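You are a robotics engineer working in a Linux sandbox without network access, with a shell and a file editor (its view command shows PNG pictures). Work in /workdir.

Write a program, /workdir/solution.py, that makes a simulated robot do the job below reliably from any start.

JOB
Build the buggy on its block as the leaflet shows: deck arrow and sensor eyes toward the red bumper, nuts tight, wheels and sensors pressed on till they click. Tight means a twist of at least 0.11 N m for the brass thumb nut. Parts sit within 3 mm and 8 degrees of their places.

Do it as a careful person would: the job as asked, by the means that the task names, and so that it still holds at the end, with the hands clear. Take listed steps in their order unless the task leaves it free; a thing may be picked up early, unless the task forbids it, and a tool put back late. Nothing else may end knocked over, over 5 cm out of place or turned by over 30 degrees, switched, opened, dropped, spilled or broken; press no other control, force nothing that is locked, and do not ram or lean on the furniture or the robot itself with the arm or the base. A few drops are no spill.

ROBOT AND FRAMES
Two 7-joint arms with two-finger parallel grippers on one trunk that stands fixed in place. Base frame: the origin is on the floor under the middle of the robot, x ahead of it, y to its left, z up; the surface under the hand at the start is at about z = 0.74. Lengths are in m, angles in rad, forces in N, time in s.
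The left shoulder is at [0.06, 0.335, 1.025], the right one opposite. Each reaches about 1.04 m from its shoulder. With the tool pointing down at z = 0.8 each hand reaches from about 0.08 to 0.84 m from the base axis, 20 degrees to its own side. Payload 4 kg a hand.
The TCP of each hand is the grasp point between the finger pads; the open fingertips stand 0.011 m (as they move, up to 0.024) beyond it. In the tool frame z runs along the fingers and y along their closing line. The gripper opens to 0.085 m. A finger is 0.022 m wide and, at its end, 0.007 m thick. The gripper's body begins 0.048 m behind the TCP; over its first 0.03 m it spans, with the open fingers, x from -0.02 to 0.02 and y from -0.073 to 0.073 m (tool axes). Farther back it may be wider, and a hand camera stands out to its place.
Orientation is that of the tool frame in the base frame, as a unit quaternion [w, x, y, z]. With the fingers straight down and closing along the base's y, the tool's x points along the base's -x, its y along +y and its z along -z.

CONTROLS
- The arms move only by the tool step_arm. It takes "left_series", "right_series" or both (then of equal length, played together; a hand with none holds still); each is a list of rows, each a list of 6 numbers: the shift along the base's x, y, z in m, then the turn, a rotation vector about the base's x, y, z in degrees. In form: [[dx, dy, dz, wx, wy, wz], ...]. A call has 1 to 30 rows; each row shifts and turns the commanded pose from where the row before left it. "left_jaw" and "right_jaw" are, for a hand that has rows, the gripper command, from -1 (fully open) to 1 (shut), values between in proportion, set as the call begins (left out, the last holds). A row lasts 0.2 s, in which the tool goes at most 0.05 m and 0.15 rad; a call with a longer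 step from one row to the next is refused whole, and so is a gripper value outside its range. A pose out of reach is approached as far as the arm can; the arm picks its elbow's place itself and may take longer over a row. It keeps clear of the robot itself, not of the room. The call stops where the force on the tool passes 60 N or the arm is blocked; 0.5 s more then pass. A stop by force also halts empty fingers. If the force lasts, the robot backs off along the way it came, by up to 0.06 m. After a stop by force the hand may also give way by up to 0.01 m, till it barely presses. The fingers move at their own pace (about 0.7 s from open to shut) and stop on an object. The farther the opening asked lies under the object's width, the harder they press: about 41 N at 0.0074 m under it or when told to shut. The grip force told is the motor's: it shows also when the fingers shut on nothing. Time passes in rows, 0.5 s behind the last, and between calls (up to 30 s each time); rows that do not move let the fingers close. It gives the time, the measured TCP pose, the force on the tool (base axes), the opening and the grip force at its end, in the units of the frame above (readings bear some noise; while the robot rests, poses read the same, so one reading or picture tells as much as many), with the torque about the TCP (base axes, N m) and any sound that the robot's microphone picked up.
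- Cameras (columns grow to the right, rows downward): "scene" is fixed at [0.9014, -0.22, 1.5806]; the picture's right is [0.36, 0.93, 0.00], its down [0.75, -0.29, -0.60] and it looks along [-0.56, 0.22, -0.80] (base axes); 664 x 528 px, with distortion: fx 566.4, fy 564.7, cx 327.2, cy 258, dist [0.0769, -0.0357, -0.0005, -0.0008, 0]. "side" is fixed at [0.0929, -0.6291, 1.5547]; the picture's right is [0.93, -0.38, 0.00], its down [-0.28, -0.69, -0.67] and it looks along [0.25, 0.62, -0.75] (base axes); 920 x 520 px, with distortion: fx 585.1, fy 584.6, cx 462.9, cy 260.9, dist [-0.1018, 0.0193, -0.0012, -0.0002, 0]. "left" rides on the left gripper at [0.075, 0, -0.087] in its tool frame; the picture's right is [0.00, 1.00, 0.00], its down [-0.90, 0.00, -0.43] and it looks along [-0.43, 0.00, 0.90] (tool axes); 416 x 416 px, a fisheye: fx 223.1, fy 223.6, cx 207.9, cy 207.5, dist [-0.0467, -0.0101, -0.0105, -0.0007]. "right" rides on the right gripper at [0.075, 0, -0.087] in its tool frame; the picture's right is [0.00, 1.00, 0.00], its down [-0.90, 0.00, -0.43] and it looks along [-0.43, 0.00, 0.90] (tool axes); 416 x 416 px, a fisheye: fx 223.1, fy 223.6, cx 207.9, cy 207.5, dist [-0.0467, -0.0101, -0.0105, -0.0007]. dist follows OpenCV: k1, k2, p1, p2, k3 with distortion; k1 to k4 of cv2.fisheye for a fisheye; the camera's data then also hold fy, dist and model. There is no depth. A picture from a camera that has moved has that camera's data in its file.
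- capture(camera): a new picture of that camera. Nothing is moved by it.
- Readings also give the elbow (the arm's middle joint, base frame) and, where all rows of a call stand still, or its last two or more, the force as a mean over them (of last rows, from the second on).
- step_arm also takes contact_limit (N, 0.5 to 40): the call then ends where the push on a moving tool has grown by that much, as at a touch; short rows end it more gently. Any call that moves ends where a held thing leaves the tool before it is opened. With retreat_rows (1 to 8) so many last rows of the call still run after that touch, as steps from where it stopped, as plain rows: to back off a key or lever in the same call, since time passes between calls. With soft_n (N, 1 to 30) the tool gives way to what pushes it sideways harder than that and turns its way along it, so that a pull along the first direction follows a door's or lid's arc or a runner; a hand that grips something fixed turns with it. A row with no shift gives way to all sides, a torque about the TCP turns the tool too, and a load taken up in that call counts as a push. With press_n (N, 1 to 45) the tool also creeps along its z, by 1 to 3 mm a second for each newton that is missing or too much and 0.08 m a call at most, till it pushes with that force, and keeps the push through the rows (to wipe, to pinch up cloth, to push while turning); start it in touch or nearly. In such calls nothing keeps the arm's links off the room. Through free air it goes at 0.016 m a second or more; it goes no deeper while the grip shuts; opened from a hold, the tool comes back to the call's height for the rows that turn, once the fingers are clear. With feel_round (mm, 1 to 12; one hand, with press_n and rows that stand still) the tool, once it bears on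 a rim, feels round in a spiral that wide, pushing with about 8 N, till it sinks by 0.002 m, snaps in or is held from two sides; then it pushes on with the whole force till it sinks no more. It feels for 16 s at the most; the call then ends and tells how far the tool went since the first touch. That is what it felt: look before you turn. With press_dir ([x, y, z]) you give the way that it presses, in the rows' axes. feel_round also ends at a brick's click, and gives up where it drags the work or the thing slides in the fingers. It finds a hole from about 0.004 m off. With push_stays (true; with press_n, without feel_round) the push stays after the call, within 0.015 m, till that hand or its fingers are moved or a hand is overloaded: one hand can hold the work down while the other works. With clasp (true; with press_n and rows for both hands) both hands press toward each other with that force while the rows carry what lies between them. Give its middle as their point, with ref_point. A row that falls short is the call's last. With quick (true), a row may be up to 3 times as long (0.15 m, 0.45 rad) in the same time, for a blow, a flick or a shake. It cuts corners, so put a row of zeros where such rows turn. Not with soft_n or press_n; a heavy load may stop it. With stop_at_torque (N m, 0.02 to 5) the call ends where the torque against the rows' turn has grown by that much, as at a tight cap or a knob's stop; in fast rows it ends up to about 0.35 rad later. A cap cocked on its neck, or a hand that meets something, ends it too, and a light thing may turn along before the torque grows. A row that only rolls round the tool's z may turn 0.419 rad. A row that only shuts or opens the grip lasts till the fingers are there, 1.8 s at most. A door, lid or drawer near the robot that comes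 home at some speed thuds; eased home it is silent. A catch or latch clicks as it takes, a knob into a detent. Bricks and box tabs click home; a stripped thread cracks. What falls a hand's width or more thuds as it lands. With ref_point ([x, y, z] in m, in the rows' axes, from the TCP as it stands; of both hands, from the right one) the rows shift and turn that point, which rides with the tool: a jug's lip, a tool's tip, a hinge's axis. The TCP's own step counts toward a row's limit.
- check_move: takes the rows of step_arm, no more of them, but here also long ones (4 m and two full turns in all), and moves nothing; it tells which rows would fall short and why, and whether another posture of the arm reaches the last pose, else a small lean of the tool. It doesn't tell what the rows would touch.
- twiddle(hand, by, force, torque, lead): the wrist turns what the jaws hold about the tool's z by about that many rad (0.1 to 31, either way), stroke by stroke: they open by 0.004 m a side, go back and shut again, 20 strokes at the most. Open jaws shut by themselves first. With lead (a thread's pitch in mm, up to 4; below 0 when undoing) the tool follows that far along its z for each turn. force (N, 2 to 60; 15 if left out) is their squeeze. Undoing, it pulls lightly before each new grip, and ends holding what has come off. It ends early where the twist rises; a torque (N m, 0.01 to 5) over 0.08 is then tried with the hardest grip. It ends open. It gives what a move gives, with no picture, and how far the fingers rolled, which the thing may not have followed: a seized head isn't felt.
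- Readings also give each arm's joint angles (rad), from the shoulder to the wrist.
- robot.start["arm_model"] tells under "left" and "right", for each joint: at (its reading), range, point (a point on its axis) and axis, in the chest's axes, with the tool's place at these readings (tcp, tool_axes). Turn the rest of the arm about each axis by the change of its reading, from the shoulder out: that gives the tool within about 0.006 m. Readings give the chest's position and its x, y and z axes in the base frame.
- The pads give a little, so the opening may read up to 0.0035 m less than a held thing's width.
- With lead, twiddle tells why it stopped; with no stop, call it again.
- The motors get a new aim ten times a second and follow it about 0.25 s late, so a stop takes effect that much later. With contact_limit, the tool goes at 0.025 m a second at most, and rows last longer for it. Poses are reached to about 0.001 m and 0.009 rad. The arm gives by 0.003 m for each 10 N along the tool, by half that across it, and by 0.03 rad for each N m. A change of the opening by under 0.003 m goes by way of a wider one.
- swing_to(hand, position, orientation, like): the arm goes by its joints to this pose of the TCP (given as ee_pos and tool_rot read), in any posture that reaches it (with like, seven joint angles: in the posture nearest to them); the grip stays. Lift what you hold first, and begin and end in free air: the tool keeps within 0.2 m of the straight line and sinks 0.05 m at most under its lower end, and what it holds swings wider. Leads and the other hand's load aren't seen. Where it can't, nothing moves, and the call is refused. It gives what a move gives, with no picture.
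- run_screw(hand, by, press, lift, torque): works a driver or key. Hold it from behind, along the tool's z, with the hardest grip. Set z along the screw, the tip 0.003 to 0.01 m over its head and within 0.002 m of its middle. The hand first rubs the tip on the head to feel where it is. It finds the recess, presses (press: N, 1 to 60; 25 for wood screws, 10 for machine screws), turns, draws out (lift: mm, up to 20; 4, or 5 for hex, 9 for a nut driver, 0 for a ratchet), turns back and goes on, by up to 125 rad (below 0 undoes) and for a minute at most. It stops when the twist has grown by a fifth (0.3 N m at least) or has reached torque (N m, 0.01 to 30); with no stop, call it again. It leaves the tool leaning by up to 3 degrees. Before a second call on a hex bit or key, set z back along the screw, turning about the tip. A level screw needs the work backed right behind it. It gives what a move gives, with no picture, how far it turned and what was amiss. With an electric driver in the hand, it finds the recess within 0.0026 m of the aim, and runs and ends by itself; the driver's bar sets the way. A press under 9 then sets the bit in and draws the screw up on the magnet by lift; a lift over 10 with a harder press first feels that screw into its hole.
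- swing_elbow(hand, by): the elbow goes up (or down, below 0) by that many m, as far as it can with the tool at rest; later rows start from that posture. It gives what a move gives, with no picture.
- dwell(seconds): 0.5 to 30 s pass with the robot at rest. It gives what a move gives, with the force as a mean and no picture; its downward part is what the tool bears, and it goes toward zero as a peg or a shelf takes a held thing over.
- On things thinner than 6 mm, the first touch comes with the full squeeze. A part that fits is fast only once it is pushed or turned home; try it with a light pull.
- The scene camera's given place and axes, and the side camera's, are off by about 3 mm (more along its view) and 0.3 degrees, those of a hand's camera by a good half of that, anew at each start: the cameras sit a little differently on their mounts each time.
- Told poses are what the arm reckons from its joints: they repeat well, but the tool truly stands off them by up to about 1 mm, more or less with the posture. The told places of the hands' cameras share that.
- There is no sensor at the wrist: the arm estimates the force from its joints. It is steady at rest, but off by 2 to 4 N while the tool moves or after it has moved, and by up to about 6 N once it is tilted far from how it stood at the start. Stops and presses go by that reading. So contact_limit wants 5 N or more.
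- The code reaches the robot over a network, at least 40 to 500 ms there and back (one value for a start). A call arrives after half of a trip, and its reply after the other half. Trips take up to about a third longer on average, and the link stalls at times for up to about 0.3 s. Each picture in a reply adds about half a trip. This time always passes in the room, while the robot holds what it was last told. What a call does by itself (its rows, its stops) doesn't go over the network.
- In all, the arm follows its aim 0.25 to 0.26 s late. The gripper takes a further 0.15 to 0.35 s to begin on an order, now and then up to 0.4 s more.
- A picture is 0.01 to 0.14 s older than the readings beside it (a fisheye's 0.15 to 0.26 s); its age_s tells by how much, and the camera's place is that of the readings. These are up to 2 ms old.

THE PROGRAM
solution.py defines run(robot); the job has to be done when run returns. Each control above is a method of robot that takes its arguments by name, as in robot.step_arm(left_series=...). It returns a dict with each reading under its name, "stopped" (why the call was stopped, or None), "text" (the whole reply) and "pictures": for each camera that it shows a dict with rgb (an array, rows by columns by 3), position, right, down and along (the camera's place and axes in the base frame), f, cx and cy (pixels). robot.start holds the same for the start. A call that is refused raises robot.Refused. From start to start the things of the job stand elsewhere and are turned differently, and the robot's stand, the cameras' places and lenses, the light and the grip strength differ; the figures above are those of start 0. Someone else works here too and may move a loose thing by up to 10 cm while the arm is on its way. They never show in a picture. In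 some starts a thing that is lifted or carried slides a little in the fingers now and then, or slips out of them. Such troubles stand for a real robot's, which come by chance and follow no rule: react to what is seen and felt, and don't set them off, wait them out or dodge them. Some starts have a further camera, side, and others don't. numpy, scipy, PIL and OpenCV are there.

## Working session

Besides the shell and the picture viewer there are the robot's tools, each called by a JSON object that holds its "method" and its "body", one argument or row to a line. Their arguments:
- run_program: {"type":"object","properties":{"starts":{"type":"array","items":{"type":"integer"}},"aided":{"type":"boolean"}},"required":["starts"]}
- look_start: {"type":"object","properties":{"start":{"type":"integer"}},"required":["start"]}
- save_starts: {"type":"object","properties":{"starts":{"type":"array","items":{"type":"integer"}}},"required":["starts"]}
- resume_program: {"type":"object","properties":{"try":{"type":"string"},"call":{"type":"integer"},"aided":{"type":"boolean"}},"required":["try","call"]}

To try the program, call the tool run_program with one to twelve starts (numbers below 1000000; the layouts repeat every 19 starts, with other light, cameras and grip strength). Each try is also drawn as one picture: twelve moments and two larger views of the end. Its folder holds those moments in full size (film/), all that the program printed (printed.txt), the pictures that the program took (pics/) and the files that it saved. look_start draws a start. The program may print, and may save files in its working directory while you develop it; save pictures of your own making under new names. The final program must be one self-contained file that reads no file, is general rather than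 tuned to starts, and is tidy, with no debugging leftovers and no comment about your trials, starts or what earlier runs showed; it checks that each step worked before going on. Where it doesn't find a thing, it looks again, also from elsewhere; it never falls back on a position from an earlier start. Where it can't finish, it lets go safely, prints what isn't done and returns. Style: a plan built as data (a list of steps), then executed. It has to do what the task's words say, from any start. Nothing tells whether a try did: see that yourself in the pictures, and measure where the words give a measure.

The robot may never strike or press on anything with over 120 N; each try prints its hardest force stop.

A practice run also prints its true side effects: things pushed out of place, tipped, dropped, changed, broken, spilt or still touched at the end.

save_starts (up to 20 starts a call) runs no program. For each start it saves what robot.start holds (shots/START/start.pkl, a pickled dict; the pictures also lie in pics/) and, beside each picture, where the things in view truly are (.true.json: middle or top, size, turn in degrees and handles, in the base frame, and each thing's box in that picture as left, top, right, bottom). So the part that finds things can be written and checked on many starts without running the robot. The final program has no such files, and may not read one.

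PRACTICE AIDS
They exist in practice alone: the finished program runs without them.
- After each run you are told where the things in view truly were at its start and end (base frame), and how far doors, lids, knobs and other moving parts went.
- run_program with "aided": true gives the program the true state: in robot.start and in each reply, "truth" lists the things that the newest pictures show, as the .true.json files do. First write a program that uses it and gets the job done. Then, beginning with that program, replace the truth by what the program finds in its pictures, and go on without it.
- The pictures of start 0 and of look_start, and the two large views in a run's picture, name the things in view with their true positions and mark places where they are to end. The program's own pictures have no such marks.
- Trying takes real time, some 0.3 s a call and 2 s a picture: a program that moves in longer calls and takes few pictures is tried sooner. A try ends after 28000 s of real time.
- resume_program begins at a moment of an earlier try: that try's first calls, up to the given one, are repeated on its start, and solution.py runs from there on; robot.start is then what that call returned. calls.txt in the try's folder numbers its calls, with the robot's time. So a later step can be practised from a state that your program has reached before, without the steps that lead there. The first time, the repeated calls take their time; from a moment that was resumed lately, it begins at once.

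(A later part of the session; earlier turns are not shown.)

```bash
cd /workdir && ls && wc -l src/*.py && cat src/00_geometry.py && cat src/10_models.py
```

```text
b1.pkl
b1.py
b2.py
bench2.pkl
bench4.pkl
bench5.pkl
build.sh
bundle.py
c1.py
c2.py
c3.py
c4.py
c5.py
c6.py
c7.py
c8.py
c9.py
cal.pkl
d1.py
d2.py
d3.py
dev.py
ex2.py
ex_base.py
lib0.py
mat5.pkl
pics
runs
shots
sol.py
solution.py
src
start0
t_survey.py
v
  210 src/00_geometry.py
  164 src/10_models.py
  245 src/20_vision.py
  129 src/30_hand.py
  180 src/40_bench.py
  928 total
"""Builds the robot buggy on its block, in the order of its leaflet.

Every part is a small model of boxes and cylinders. The hand cameras find a part by its colour, then fit the
model's edges to the picture. The same models serve to plan grips that touch nothing else.
Lengths are in metres; the models are written in millimetres. Poses are 4 x 4 matrices.
"""
from copy import copy
from dataclasses import dataclass
from functools import cached_property, lru_cache

import cv2
import numpy as np
from scipy.optimize import least_squares
from scipy.spatial.transform import Rotation

MM = 0.001
X, Y, Z = np.eye(3)


# ---------------------------------------------------------------- geometry

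def ramp(value, low, high):
    return np.clip((value - low) / (high - low), 0, 1)


def wrapped(degrees):
    return (degrees + 180) % 360 - 180


def turn(axis, degrees):
    return Rotation.from_rotvec(np.radians(degrees) * np.asarray(axis, float)).as_matrix()


def pose(position=(0, 0, 0), rotation=np.eye(3)):
    result = np.eye(4)
    result[:3, :3], result[:3, 3] = rotation, position
    return result


def pose_mm(x, y, z, rotation=np.eye(3)):
    return pose(np.array([x, y, z]) * MM, rotation)


def inverse(frame):
    return pose(-frame[:3, :3].T @ frame[:3, 3], frame[:3, :3].T)


def carry(frame, points):
    return np.asarray(points) @ frame[:3, :3].T + frame[:3, 3]


def shifted(frame, by):
    return pose(frame[:3, 3] + by, frame[:3, :3])


def unit(vectors):
    return vectors / (np.linalg.norm(vectors, axis=-1, keepdims=True) + 1e-12)


def rotvec(rotation):
    return Rotation.from_matrix(rotation).as_rotvec()


def swing(start, end):
    """The least rotation that takes one direction to another."""
    axis = np.cross(start, end)
    if np.linalg.norm(axis) < 1e-9:
        axis = np.cross(start, X if abs(start[0]) < 0.9 else Y)
    return turn(unit(axis), angle_between(start, end))


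def angle_between(a, b):
    return np.degrees(np.arctan2(np.linalg.norm(np.cross(a, b)), np.dot(a, b)))


def nudged(frame, step):
    """The frame shifted by step[:3] and turned about its own origin by step[3:], in the outer axes."""
    return pose(frame[:3, 3] + step[:3], Rotation.from_rotvec(step[3:]).as_matrix() @ frame[:3, :3])


def difference(frame, reference):
    """The step that nudges the reference onto the frame."""
    return np.r_[frame[:3, 3] - reference[:3, 3], rotvec(frame[:3, :3] @ reference[:3, :3].T)]


def distance(a, b):
    return np.linalg.norm(a[:3, 3] - b[:3, 3])


@dataclass(eq=False)
class Solid:
    """A box, or a cylinder along its own z. Vague solids hide and obstruct, but their edges aren't fitted."""
    frame: np.ndarray
    half: np.ndarray
    is_round: bool
    colour: str = ""
    vague: bool = False

    def moved(self, frame):
        return Solid(frame @ self.frame, self.half, self.is_round, self.colour, self.vague)

    def grown(self, margin):
        return Solid(self.frame, self.half + margin, self.is_round, self.colour, self.vague)

    def hit(self, eye, rays):
        """How far each ray from the eye goes till it meets the solid (inf for never), and which face it meets."""
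        start = (eye - self.frame[:3, 3]) @ self.frame[:3, :3]
        rays = rays @ self.frame[:3, :3] + 1e-12
        a, b = (-self.half - start) / rays, (self.half - start) / rays
        near, far = np.minimum(a, b), np.maximum(a, b)
        if self.is_round:
            square = (rays[:, :2] ** 2).sum(1)
            middle = -(rays[:, :2] @ start[:2]) / square
            reach = middle ** 2 - (start[:2] @ start[:2] - self.half[0] ** 2) / square
            root = np.sqrt(np.abs(reach)) * np.sign(reach)
            near[:, :2], far[:, :2] = (middle - root)[:, None], (middle + root)[:, None]
        entry = near.max(1)
        return np.where((entry < far.min(1)) & (entry > 0), entry, np.inf), near.argmax(1)

    def gap(self, points):
        """Each point's distance from the solid, below zero inside."""
        local = np.abs((points - self.frame[:3, 3]) @ self.frame[:3, :3])
        if self.is_round:
            over = np.stack([np.hypot(local[:, 0], local[:, 1]), local[:, 2]], 1) - self.half[1:]
        else:
            over = local - self.half
        return np.linalg.norm(np.maximum(over, 0), axis=1) + np.minimum(over.max(1), 0)

    def corners(self):
        if self.is_round:
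            angles = np.linspace(0, 2 * np.pi, 24, endpoint=False)
            section = np.stack([np.cos(angles), np.sin(angles)], 1)
        else:
            section = np.array([[1, 1], [1, -1], [-1, -1], [-1, 1]])
        return carry(self.frame, np.array([(*s, end) for end in (-1, 1) for s in section]) * self.half)

    def skin(self, spacing):
        """Points all over the surface."""
        ticks = [np.linspace(-h, h, int(2 * h / spacing) + 2) for h in self.half]
        points = np.stack(np.meshgrid(*ticks, indexing="ij"), -1).reshape(-1, 3)
        points = points[(np.abs(points) > self.half - 1e-9).any(1)]
        if self.is_round:
            points[:, :2] = unit(points[:, :2]) * np.abs(points[:, :2]).max(1, keepdims=True)
        return carry(self.frame, points)

    def edges(self, eye, spacing):
        """Points on the edges, and on a cylinder's outline as the eye sees it, with their tangents."""
        points, tangents = [], []

        def line(middle, axis):
            length = self.half[axis] - min(3 * MM, 0.2 * self.half[axis])
            if length > 0.5 * MM:
                along = np.linspace(-length, length, int(2 * length / spacing) + 2)
                points.append(middle + along[:, None] * np.eye(3)[axis])
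                tangents.append(np.tile(np.eye(3)[axis], (len(along), 1)))

        if self.is_round:
            radius = self.half[0]
            angles = np.linspace(0, 2 * np.pi, max(12, int(2 * np.pi * radius / spacing)), endpoint=False)
            ring = np.stack([np.cos(angles), np.sin(angles), 0 * angles], 1)
            for end in (-1, 1):
                points.append(ring * radius + end * self.half[2] * Z)
                tangents.append(np.cross(Z, ring))
            local = (eye - self.frame[:3, 3]) @ self.frame[:3, :3]
            off_axis = np.hypot(*local[:2])
            if off_axis > radius:
                for side in (-1, 1):
                    at = np.arctan2(local[1], local[0]) + side * np.arccos(radius / off_axis)
                    line(radius * np.array([np.cos(at), np.sin(at), 0]), 2)
        else:
            for axis in range(3):
                for signs in ((1, 1), (1, -1), (-1, 1), (-1, -1)):
                    line(np.insert(signs, axis, 0) * self.half, axis)
        return carry(self.frame, np.vstack(points)), np.vstack(tangents) @ self.frame[:3, :3].T


def box(x, y, z, colour="", vague=False):
    """A box from its three ranges in millimetres."""
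    ranges = np.array([x, y, z], float) * MM
    return Solid(pose(ranges.mean(1)), np.abs(ranges[:, 1] - ranges[:, 0]) / 2, False, colour, vague)


def rod(diameter, span, colour="", at=(0, 0, 0), axis=Z, vague=False):
    """A cylinder that covers a span along an axis through a point, in millimetres."""
    middle = (np.array(at) + np.mean(span) * axis) * MM
    half = np.array([diameter, diameter, abs(span[1] - span[0])]) * MM / 2
    return Solid(pose(middle, swing(Z, axis)), half, True, colour, vague)


def placed(solids, frame):
    return [solid.moved(frame) for solid in solids]


def corners(solids):
    return np.vstack([solid.corners() for solid in solids])


def first_hit(solids, eye, rays):
    """For each ray the distance to the nearest solid, its index (-1 for none) and its face."""
    depth, index, face = np.full(len(rays), np.inf), np.full(len(rays), -1), np.zeros(len(rays), int)
    for i, solid in enumerate(solids):
        way, radius = solid.frame[:3, 3] - eye, np.linalg.norm(solid.half)
        aimed = np.flatnonzero((rays @ way) ** 2 > way @ way - radius ** 2)
        if len(aimed):
            entry, side = solid.hit(eye, rays[aimed])
            nearer = entry < depth[aimed]
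            depth[aimed[nearer]], index[aimed[nearer]], face[aimed[nearer]] = entry[nearer], i, side[nearer]
    return depth, index, face


# ---------------------------------------------------------------- the kit, in its own frames

SIDES = (1, -1)
STUDS = [(85 * a, 36 * b) for a in SIDES for b in SIDES]

# Chassis and deck: x toward the red bumper, z up, the origin in the middle of the plate's top.
CHASSIS = [
    box((-95.4, 95.4), (-52.6, 52.6), (-4, 0), "blue"),
    box((95.4, 100.2), (-29.2, 29.2), (-4, 6), "red"),
    *[box((-38, 38), (19.1 * b, 22.1 * b), (0, 6.1), "black") for b in SIDES],
    *[box((34.8 * a, 38 * a), (-22.1, 22.1), (0, 6.1), "black") for a in SIDES],
    *[box((-76.5, 76.5), (y * b, (y + 2.9) * b), (0, 6.1), "black") for y in (27.7, 50.45) for b in SIDES],
    *[box(x, (27.7 * b, 53.35 * b), (0, 6.1), "black")
      for x in ((-76.5, -73.6), (-7.3, 7.3), (73.6, 76.5)) for b in SIDES],
    *[rod(4, (0, 34), "steel", (x, y, 0), vague=True) for x, y in STUDS],
]
DECK = [
    box((-96, 96), (-50, 50), (-4, 0), "orange"),
    box((-31, -5), (-13, 13), (0, 25), "black"),
    box((11, 58), (-21.5, 21.5), (0, 5), "green", vague=True),
    box((76.5, 80.5), (-6.2, 6.2), (0, 8), "black"),
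    *[rod(5.7, (0, 0.02), "bore", (x, y, 0)) for x, y in STUDS],
]
BATTERY = [box((-34, 34), (-18.5, 18.5), (-9.5, 9.5), "purple"), box((-21, 21), (-10.5, 10.5), (9.5, 9.52), "white")]
# Motor: x toward the gear end, the shaft along y.
MOTOR = [
    box((-3.5, 32.5), (-9.3, 9.3), (-11, 11), "yellow"),
    box((-14.5, -3.5), (-9, 9), (-10, 10), "yellow", vague=True),
    box((-31, -14.5), (-7.5, 7.5), (-10, 10), "steel", vague=True),
    rod(5.4, (9.3, 23.3), "white", (20.5, 0, 0), Y),
]
SPACER = [rod(12, (-11.5, 11.5), "white"), rod(4.8, (-11.52, 11.52), "bore")]
NUT = [rod(16, (-5, 5), "brass"), rod(5.5, (-5.02, 5.02), "bore")]
# Wheel: z out of the hub's socket.
WHEEL = [rod(60, (-11, 11), "black"), rod(47, (-11.02, 11.02), "steel"), rod(11, (11, 14), "white")]
# Scanner and sonar: the origin where they come to rest on their sockets; the sonar's eyes look along x.
SCANNER = [
    rod(44, (0, 14), "black"), rod(40, (14, 26), "black", vague=True), rod(42, (26, 28), "black"),
    rod(24, (28, 28.3), "red"), rod(11.5, (-9, 0), "black"),
]
SONAR = [
    box((-0.8, 0.8), (-22.5, 22.5), (2.5, 22.5), "navy"),
    *[rod(16, (0.8, 12.8), "steel", (0, 13 * b, 12.5), X) for b in SIDES],
    box((-1.25, 1.25), (-5, 5), (0, 2.5), "black", vague=True),
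    box((-0.3, 0.3), (-4.2, 4.2), (-6.5, 0), "steel", vague=True),
]

# The mat has its origin in the middle of its top; the leaflet, in the middle of its lower edge.
MAT = [box((-340, 340), (-170, 170), (-8, 0), "green")]
BLOCK = pose_mm(0, 40, 28)
HOLDERS = [
    box((-92, 92), (-7, 87), (0, 24), "wood"),
    box((152, 312), (-40, 32), (0, 14), "wood"),
    box((265, 286.5), (-122, -104), (0, 15.5), "pink"),
    box((280, 287), (-129, -96.5), (15, 20), "pink"),
    rod(27, (0, 13), "wood", (-181, -112, 0)),
    *[rod(5, (0, 9), "wood", (x, -112, 0)) for x in (-112.5, -67.5, -22.5, 22.5)],
    *[box((x + 18 * a, x + 26 * a), (105, 127), (0, 8), "wood") for x in (-281, -186, 184, 279) for a in SIDES],
    box((-329, -236), (-165, -148), (0, 0.1), "white"),
]
LEAFLET = placed([box((0, 297), (-210, 210), (-4, 0), "white")], pose_mm(0, 0, 6, turn(Y, -60)))
LEAFLET_STAND = [box((20, 190), (-210, 210), (0, 8), "white")]

DOWN = np.diag([-1.0, 1.0, -1.0])
FULL_OPENING = 0.085


def fingertip(opening):
    """How far beyond the TCP the fingers end; their linkage carries them forward as they shut."""
    return np.interp(opening, np.array([0, 21, 38, 50, 60, 70, 85]) * MM,
                     np.array([23.7, 23.7, 22.4, 20.6, 18.6, 16, 10.8]) * MM)


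def gripper(opening):
    """The hand in the tool frame; the two pads come first."""
    w, tip = opening / 2 / MM, fingertip(opening) / MM
    fingers = [((-11, 11), (w, w + 7.3), (tip - 38, tip)),
               ((-9, 9), (w + 7, w + 13.5), (tip - 42, tip - 5.5)),
               ((-19.5, 19.5), (w, w + 16), (tip - 56, tip - 38)),
               ((-14, 14), (w + 14, w + 31), (tip - 64, tip - 42)),
               ((-14, 14), (w + 10, 64 + w / 4), (-92, tip - 62))]
    return [box(x, (y[0] * side, y[1] * side), z) for x, y, z in fingers for side in SIDES] + [
        box((-20, 20), (-40, 40), (-80, -48)),
        rod(86, (-160, -72)),
        box((45, 98), (-18, 18), (-122, -82)),
        box((-48, 85), (-48, 48), (-330, -150))]


@dataclass(eq=False)
class Grip:
    tool: np.ndarray    # the tool's pose in the part's frame
    width: float
    cost: float


def pinches(point, closing, width, reaches, cost=0.0, tilts=range(0, 360, 15)):
    """Grips at a point of a part from all round a closing line, in millimetres.

    Each reach tells how far the fingertips pass the point, how far off their middle it lies, and what that costs.
    """
    result = []
    for line in (closing, -closing):
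        upright = np.stack([np.cross(line, -Z), line, -Z], 1)
        for tilt in tilts:
            axes = upright @ turn(Y, tilt)
            for depth, aside, extra in reaches:
                for side in {aside, -aside}:
                    tcp = np.array(point) * MM + axes @ [side * MM, 0, depth * MM - fingertip(width * MM)]
                    result.append(Grip(pose(tcp, axes), width * MM, cost + extra))
    return result


@dataclass(eq=False)
class Kind:
    name: str
    solids: list
    colours: tuple      # those that tell it from what lies around; it is sought by the first
    turns: list         # the rotations that leave it the same
    rests: list         # the ways in which it can lie, the usual one first
    grips: list

    @property
    def is_round(self):
        return len(self.turns) > 2

    @cached_property
    def skin(self):
        return np.vstack([solid.skin(max(1.5 * MM, self.size / 15)) for solid in self.solids])

    @cached_property
    def size(self):
        return np.linalg.norm(corners(self.solids) - self.middle, axis=1).max()

    @cached_property
    def middle(self):
        points = corners(self.solids)
        return (points.min(0) + points.max(0)) / 2


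SAME = [np.eye(3)]
ROUND = [turn(Z, angle) for angle in range(0, 360, 15)]
ROUND_AND_OVER = ROUND + [spin @ turn(Y, 180) for spin in ROUND]

KINDS = {kind.name: kind for kind in (
    Kind("battery", BATTERY, ("purple", "white"), [np.eye(3), turn(Z, 180)], [turn(X, a) for a in (0, 180, 90, -90)],
         pinches((0, 0, 0), Y, 37, [(0, 0, 0), (0, 12, 1.5), (-3, 0, 1.5)])
         + pinches((0, 0, 0), X, 68, [(0, 0, 1), (-3, 0, 2)])),
    Kind("motor", MOTOR, ("yellow",), SAME, [turn(X, a) for a in (0, 180, 90)],
         pinches((4, 0, 0), Y, 18.6, [(1, 0, 0), (-3.5, 0, 1)]) + pinches((12, 0, 0), Y, 18.6, [(-4.5, 0, 2)])),
    Kind("spacer", SPACER, ("white",), ROUND_AND_OVER, [np.eye(3), turn(Y, 90)],
         pinches((0, 0, 6), Y, 12, [(8, 0, 0), (8, 4, 0.3), (3.5, 0, 1), (3.5, 4, 1.2), (3.5, 7.5, 2)])),
    Kind("deck", DECK, ("orange",), SAME, SAME,
         [grip for line in (X, Y) for grip in pinches((-18, 0, 12), line, 26, [(7, 0, 0)], tilts=(0, -15, 15))]),
    Kind("nut", NUT, ("brass",), ROUND_AND_OVER, [np.eye(3), turn(Y, 90)],
         pinches((0, 0, 0), Y, 16, [(2.5, 0, 0), (1, 0, 1.5), (2.5, 5, 1.5), (2.5, 8, 3)])),
    Kind("wheel", WHEEL, ("steel", "black", "white"), ROUND, [turn(Y, 90), np.eye(3), turn(Y, 172)],
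         pinches((0, 0, 0), Y, 60, [(12, 0, 0), (12, 4, 0.5), (6, 0, 1), (6, 6, 2)])),
    Kind("scanner", SCANNER, ("red", "black"), ROUND, [np.eye(3), turn(Y, 90), turn(Y, 180), turn(Y, 30)],
         pinches((0, 0, 10), Y, 44, [(7, 0, 0), (7, 5, 1), (3, 0, 1.5)])),
    Kind("sonar", SONAR, ("navy", "steel"), SAME, [turn(Y, 90), turn(Y, -90)],
         pinches((2, 0, 13), Y, 45, [(7, 0, 0), (7, 4, 0.5), (4, 0, 1), (4, 5, 1.5), (1, 7, 3)])),
)}
```

```bash
cd /workdir && cat src/20_vision.py
```

```text
# ---------------------------------------------------------------- seeing

NEUTRAL = ("black", "steel", "white")
MAT_RGB = np.array([100, 125, 110])
# Hue and its tolerance in degrees, and the depth of tint that is too little and enough, from log(r/g) and log(g/b).
HUES = {"red": (-8, 16, 0.2, 0.35), "orange": (40, 12, 0.2, 0.33), "wood": (62, 12, 0.1, 0.15),
        "yellow": (84, 12, 0.22, 0.4), "brass": (96, 29, 0.27, 0.36), "glare": (100, 17, 0.07, 0.12),
        "green": (157, 14, 0.1, 0.17), "blue": (-140, 20, 0.12, 0.22), "navy": (-120, 20, 0.14, 0.25),
        "purple": (-57, 14, 0.14, 0.25)}


def colour_match(rgb, colour):
    """How much each pixel looks like a colour of the kit, from 0 to 1."""
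    r, g, b = np.log(rgb + 6).transpose(2, 0, 1)
    tint, light = (r - g - 0.02) + 1j * (g - b - 0.02), np.maximum(np.maximum(r, g), b)
    neutral = ramp(np.abs(tint), 0.155, 0.09)

    def tinted(name):
        hue, tolerance, little, enough = HUES[name]
        off = np.abs(wrapped(np.degrees(np.angle(tint)) - hue))
        return ramp(off, tolerance + 7, tolerance) * ramp(np.abs(tint), little, enough) * ramp(light, 3, 3.5)

    if colour == "bore":
        return ramp(cv2.morphologyEx(light, cv2.MORPH_BLACKHAT, np.ones((17, 17))), 0.1, 0.35)
    if colour in NEUTRAL:
        return neutral * {"white": ramp(light, 4.2, 4.8), "black": ramp(light, 5.2, 4.8), "steel": 1}[colour]
    if colour == "brass":
        return np.maximum(tinted("brass"), tinted("glare") * ramp(light, 5.05, 5.2))
    return tinted(colour)


class View:
    """A hand camera's picture, the camera's pose, and the solids that hide part of what it shows."""

    def __init__(self, picture, mount=np.eye(4), hiders=()):
        axes = np.stack([picture["right"], picture["down"], picture["along"]], 1)
        self.told = pose(picture["position"], Rotation.from_matrix(axes).as_matrix())
        self.frame = self.told @ mount
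        self.focal = np.array([picture["f"], picture["fy"]])
        self.centre = np.array([picture["cx"], picture["cy"]])
        self.lens = np.asarray(picture["dist"], float)[:4]
        self.rgb = np.asarray(picture["rgb"], np.float32)
        self.hiders = list(hiders)
        self.balance = np.ones(3, np.float32)
        self.maps = {}

    @property
    def eye(self):
        return self.frame[:3, 3]

    def project(self, points):
        local = (points - self.eye) @ self.frame[:3, :3]
        radius = np.hypot(local[..., 0], local[..., 1]) + 1e-12
        angle = np.minimum(np.arctan2(radius, local[..., 2]), 1.3)
        bent = angle * np.polyval([*self.lens[::-1], 1], angle ** 2)
        return self.centre + self.focal * local[..., :2] * (bent / radius)[..., None]

    def rays(self, pixels):
        flat = ((np.asarray(pixels, float) - self.centre) / self.focal).reshape(-1, 1, 2)
        flat = cv2.fisheye.undistortPoints(flat, np.eye(3), self.lens).reshape(-1, 2)
        return unit(np.c_[flat, np.ones(len(flat))]) @ self.frame[:3, :3].T

    def on_level(self, pixels, height):
        rays = self.rays(pixels)
        return self.eye + rays * ((height - self.eye[2]) / np.minimum(rays[:, 2], -0.05))[:, None]

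    def behind(self, solids):
        """The same view, with more that hides."""
        result = copy(self)
        result.hiders = self.hiders + list(solids)
        return result

    def shows(self, points):
        """Which of these points lie in the picture with nothing known in front of them."""
        pixels = self.project(points)
        inside = (np.abs(pixels - self.centre) < 0.97 * self.centre).all(1)
        inside &= np.linalg.norm((pixels - self.centre) / self.focal, axis=1) < 0.97
        depth = first_hit(self.hiders, self.eye, unit(points - self.eye))[0]
        return inside & (depth > np.linalg.norm(points - self.eye, axis=1) - 0.5 * MM)

    def likeness(self, colours):
        """How much each pixel looks like a colour, or like one of several."""
        if colours not in self.maps:
            self.maps[colours] = (
                np.max([self.likeness(colour) for colour in colours], axis=0) if isinstance(colours, tuple)
                else colour_match(cv2.GaussianBlur(self.rgb, (0, 0), 0.6) * self.balance, colours).astype(np.float32))
        return self.maps[colours]

    def mat_balance(self):
        """The gains that give the green mat its known colour in this picture."""
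        r, g, b = np.log(cv2.GaussianBlur(self.rgb, (0, 0), 1.5) + 6).transpose(2, 0, 1)
        mat = (2 * g - r - b > 0.2) & (g > r + 0.03) & (g > b - 0.02) & (g > 3.7)
        return (MAT_RGB / np.median(self.rgb[mat], 0)).astype(np.float32) if mat.sum() > 3000 else None


def sample(image, pixels):
    pixels = pixels.astype(np.float32)
    return cv2.remap(image, pixels[..., 0], pixels[..., 1], cv2.INTER_LINEAR, borderMode=cv2.BORDER_REPLICATE)


def visible_edges(view, solids, frame, colour, spacing=2.5):
    """Points on the model's edges that the view should show, some pixels apart, in the model's frame.

    With them come their tangents, and whether the model's key colour begins (1) or ends (-1) across each.
    """
    eye = carry(inverse(frame), view.eye)
    pixel = np.linalg.norm(eye) / view.focal[0]
    found = [solid.edges(eye, spacing * pixel) for solid in solids if not solid.vague]
    points, tangents = (np.vstack(part) for part in zip(*found))
    rays = unit(points - eye)
    clear = first_hit(solids, eye, rays)[0] > np.linalg.norm(points - eye, axis=1) - 0.3 * MM
    clear &= np.linalg.norm(np.cross(rays, tangents), axis=1) > 0.25
    points, tangents, rays = points[clear], tangents[clear], rays[clear]
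    across = unit(np.cross(rays, tangents))
    colours = np.array([solid.colour for solid in solids] + ["nothing"])
    sides, keep = [], np.ones(len(points), bool)
    for side in (-1, 1):
        _, near, face = first_hit(solids, eye, unit(rays + side * across * 0.2 / view.focal[0]))
        _, farther, _ = first_hit(solids, eye, unit(rays + side * across * 1.5 / view.focal[0]))
        keep &= (colours[near] == colours[farther]) & view.shows(carry(frame, points + side * across * 3 * pixel))
        sides.append((colours[near], np.where(near < 0, 0, face)))
    (before, face_before), (after, face_after) = sides
    keep &= (before != after) | (face_before != face_after)
    change = np.isin(after, colour).astype(int) - np.isin(before, colour)
    change[(before == "bore") | (after == "bore")] = 0
    return points[keep], tangents[keep], across[keep], change[keep], (before == after)[keep]


def find_edges(view, frame, edges, colour, reach):
    """Searches across each model edge: its pixel, the way across, how far off the real edge is, and how clear."""
    points, tangents, across, change, crease = edges
    pixels = view.project(carry(frame, points))
    along = unit(view.project(carry(frame, points + 1e-4 * tangents)) - pixels)
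    normals = along[:, ::-1] * [1, -1]
    normals *= np.sign(((view.project(carry(frame, points + 1e-4 * across)) - pixels) * normals).sum(1))[:, None]
    offsets = np.arange(-np.ceil(reach) - 2, np.ceil(reach) + 2.1, 0.5)
    lines = pixels[:, None] + offsets[:, None] * normals[:, None]
    profile = sum(sample(view.rgb, lines + k * along[:, None]) for k in (-0.8, 0, 0.8)) / 3
    key = sample(view.likeness(colour), lines)
    slope = np.linalg.norm(profile[:, 5:-1] + profile[:, 4:-2] - profile[:, 2:-4] - profile[:, 1:-5], axis=2)
    contrast = slope / (profile[:, 3:-3].sum(2) + 60)
    agreement = np.where(change[:, None] == 0, 0.6, 0.3 + 1.2 * change[:, None] * (key[:, 6:] - key[:, :-6]))
    strength = ramp(contrast, 0.05, 0.35) * np.clip(agreement, 0.02, 1) * np.where(crease, 0.5, 1)[:, None]
    peak = (slope[:, 1:-1] >= slope[:, :-2]) & (slope[:, 1:-1] > slope[:, 2:])
    offsets = offsets[4:-4]
    merit = peak * strength[:, 1:-1] * np.exp(-(offsets / reach) ** 2)
    row, best = np.arange(len(points)), merit.argmax(1)
    left, middle, right = (slope[row, best + k] for k in range(3))
    fraction = np.clip(0.25 * (left - right) / np.minimum(left - 2 * middle + right, -1e-6), -0.25, 0.25)
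    return pixels, normals, offsets[best] + fraction, strength[row, best + 1] * peak[row, best]


@dataclass
class Fit:
    frame: np.ndarray
    support: float      # the share of the expected edges that the pictures bear out
    count: int


def scales(spread):
    return np.r_[np.array(spread[:3]) * MM, np.radians(spread[3:])]


def fit(views, solids, colour, start, spread, reach=6, axes=np.eye(3)):
    """Fits a model's pose to the views. Spread tells how far it may shift along, and turn about, the axes."""
    frame, basis = start, np.kron(np.eye(2), axes) * scales(spread)
    state, support, count = np.zeros(6), 0.0, 0
    for width in [w for w in (16, 11, 8, 6, 4, 3, 2) if w <= reach] + [1.5, 1.2]:
        seen = [(view, visible_edges(view, solids, frame, colour)) for view in views]
        seen = [(view, edges) for view, edges in seen if len(edges[0])]
        count = sum(len(edges[0]) for _, edges in seen)
        if count < 8:
            return Fit(frame, 0.0, count)
        worth = sum((np.where(edges[3] == 0, 0.6, 1) * np.where(edges[4], 0.5, 1)).sum() for _, edges in seen)
        for _ in range(2):
            rows, trials = [], [nudged(frame, 0.01 * step) for step in basis.T]
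            for view, edges in seen:
                pixels, normals, miss, weight = find_edges(view, frame, edges, colour, width)
                moved = view.project(np.array([carry(trial, edges[0]) for trial in trials]))
                rows.append((((moved - pixels) * normals).sum(2).T / 0.01, miss, weight))
            slopes, misses, weights = (np.concatenate(part) for part in zip(*rows))
            step = np.zeros(6)
            for scale in np.array([0.8, 0.5, 0.35, 0.3]) * width:
                trust = weights / (1 + ((misses - slopes @ step) / scale) ** 2) / max(0.5, 0.3 * width) ** 2
                step = np.linalg.solve(slopes.T * trust @ slopes + np.eye(6), slopes.T * trust @ misses - state)
            state += step
            frame = nudged(start, basis @ state)
            support = (weights * np.exp(-((misses - slopes @ step) / 0.9) ** 2)).sum() / worth
    return Fit(frame, support, count)


def fit_mount(views, frames):
    """How the camera truly sits on the hand, from where views turned different ways each saw the same thing."""
    def split(state):
        return (nudged(frames[0], state[:6] * scales((10, 10, 10, 0.3, 0.3, 5))),
                nudged(np.eye(4), state[6:] * scales((1.5, 1.5, 2.5, 0.2, 0.2, 0.2))))

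    def misfit(state):
        thing, mount = split(state)
        errors = [difference(view.told @ mount @ inverse(view.frame) @ frame, thing) for view, frame in zip(views, frames)]
        return np.r_[np.ravel(errors / scales((0.3, 0.3, 0.4, 0.3, 0.3, 0.1))), state]

    return split(least_squares(misfit, np.zeros(12), loss="soft_l1", f_scale=2).x)


def slide(views, solids, colour, start, reach, step):
    """Slides a model over the level to where its key colour's borders suit the views best: the pose and the merit."""
    ticks = np.arange(-(reach // step), reach // step + 1) * step * MM
    shifts = np.stack(np.meshgrid(ticks, ticks, [0]), -1).reshape(-1, 1, 3)
    merit, count = np.zeros(len(shifts)), 0
    for view in views:
        points, _, across, change, _ = visible_edges(view, solids, start, colour, spacing=4)
        width = max(0.7 * step * MM, 1.5 * np.linalg.norm(start[:3, 3] - view.eye) / view.focal[0])
        points, across = points[change != 0], (across * change[:, None] * width)[change != 0]
        if len(points):
            inside, outside = (sample(view.likeness(colour), view.project(carry(start, points + side * across) + shifts))
                               for side in SIDES)
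            merit, count = merit + (inside - outside).sum(1), count + len(points)
    return shifted(start, shifts[merit.argmax(), 0]), merit.max() / max(count, 1)


def cover(views, solids, colours, frame):
    """How well the colours suit the model: those within its outline are its own, and those just outside aren't."""
    within, outside, bores, solids = [[]], [], [[]], placed(solids, frame)
    for view in views:
        outline = view.project(corners(solids))
        step = max(0.7, np.ptp(outline, axis=0).max() / 50)
        ticks = [np.arange(low, high, step) for low, high in zip(outline.min(0) - 6 * step, outline.max(0) + 6 * step)]
        pixels = np.stack(np.meshgrid(*ticks), -1)
        rays = view.rays(pixels)
        depth, index, _ = first_hit(solids, view.eye, rays)
        depth[index < 0] = np.linalg.norm(frame[:3, 3] - view.eye) + 0.05
        clear = view.shows(view.eye + rays * depth[:, None]).reshape(pixels.shape[:2])
        index = index.reshape(pixels.shape[:2])
        for i, solid in enumerate(solids):
            if solid.colour in (*colours, "bore"):
                matches = sample(view.likeness(solid.colour), pixels)[clear & (index == i)]
                (bores if solid.colour == "bore" else within).append(matches)
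        away = cv2.distanceTransform((index < 0).astype(np.uint8), cv2.DIST_L2, 3)
        outside.append(sample(view.likeness(colours), pixels)[clear & (away * step > 1.5) & (away < 5.5)])
    within, outside, bores = (np.concatenate(values) for values in (within, outside, bores))
    suits = within.sum() / max(len(within), 10) - outside.sum() / max(len(outside), 10)
    return suits * (0.5 + 0.5 * (bores.sum() + 7) / (len(bores) + 10))
```

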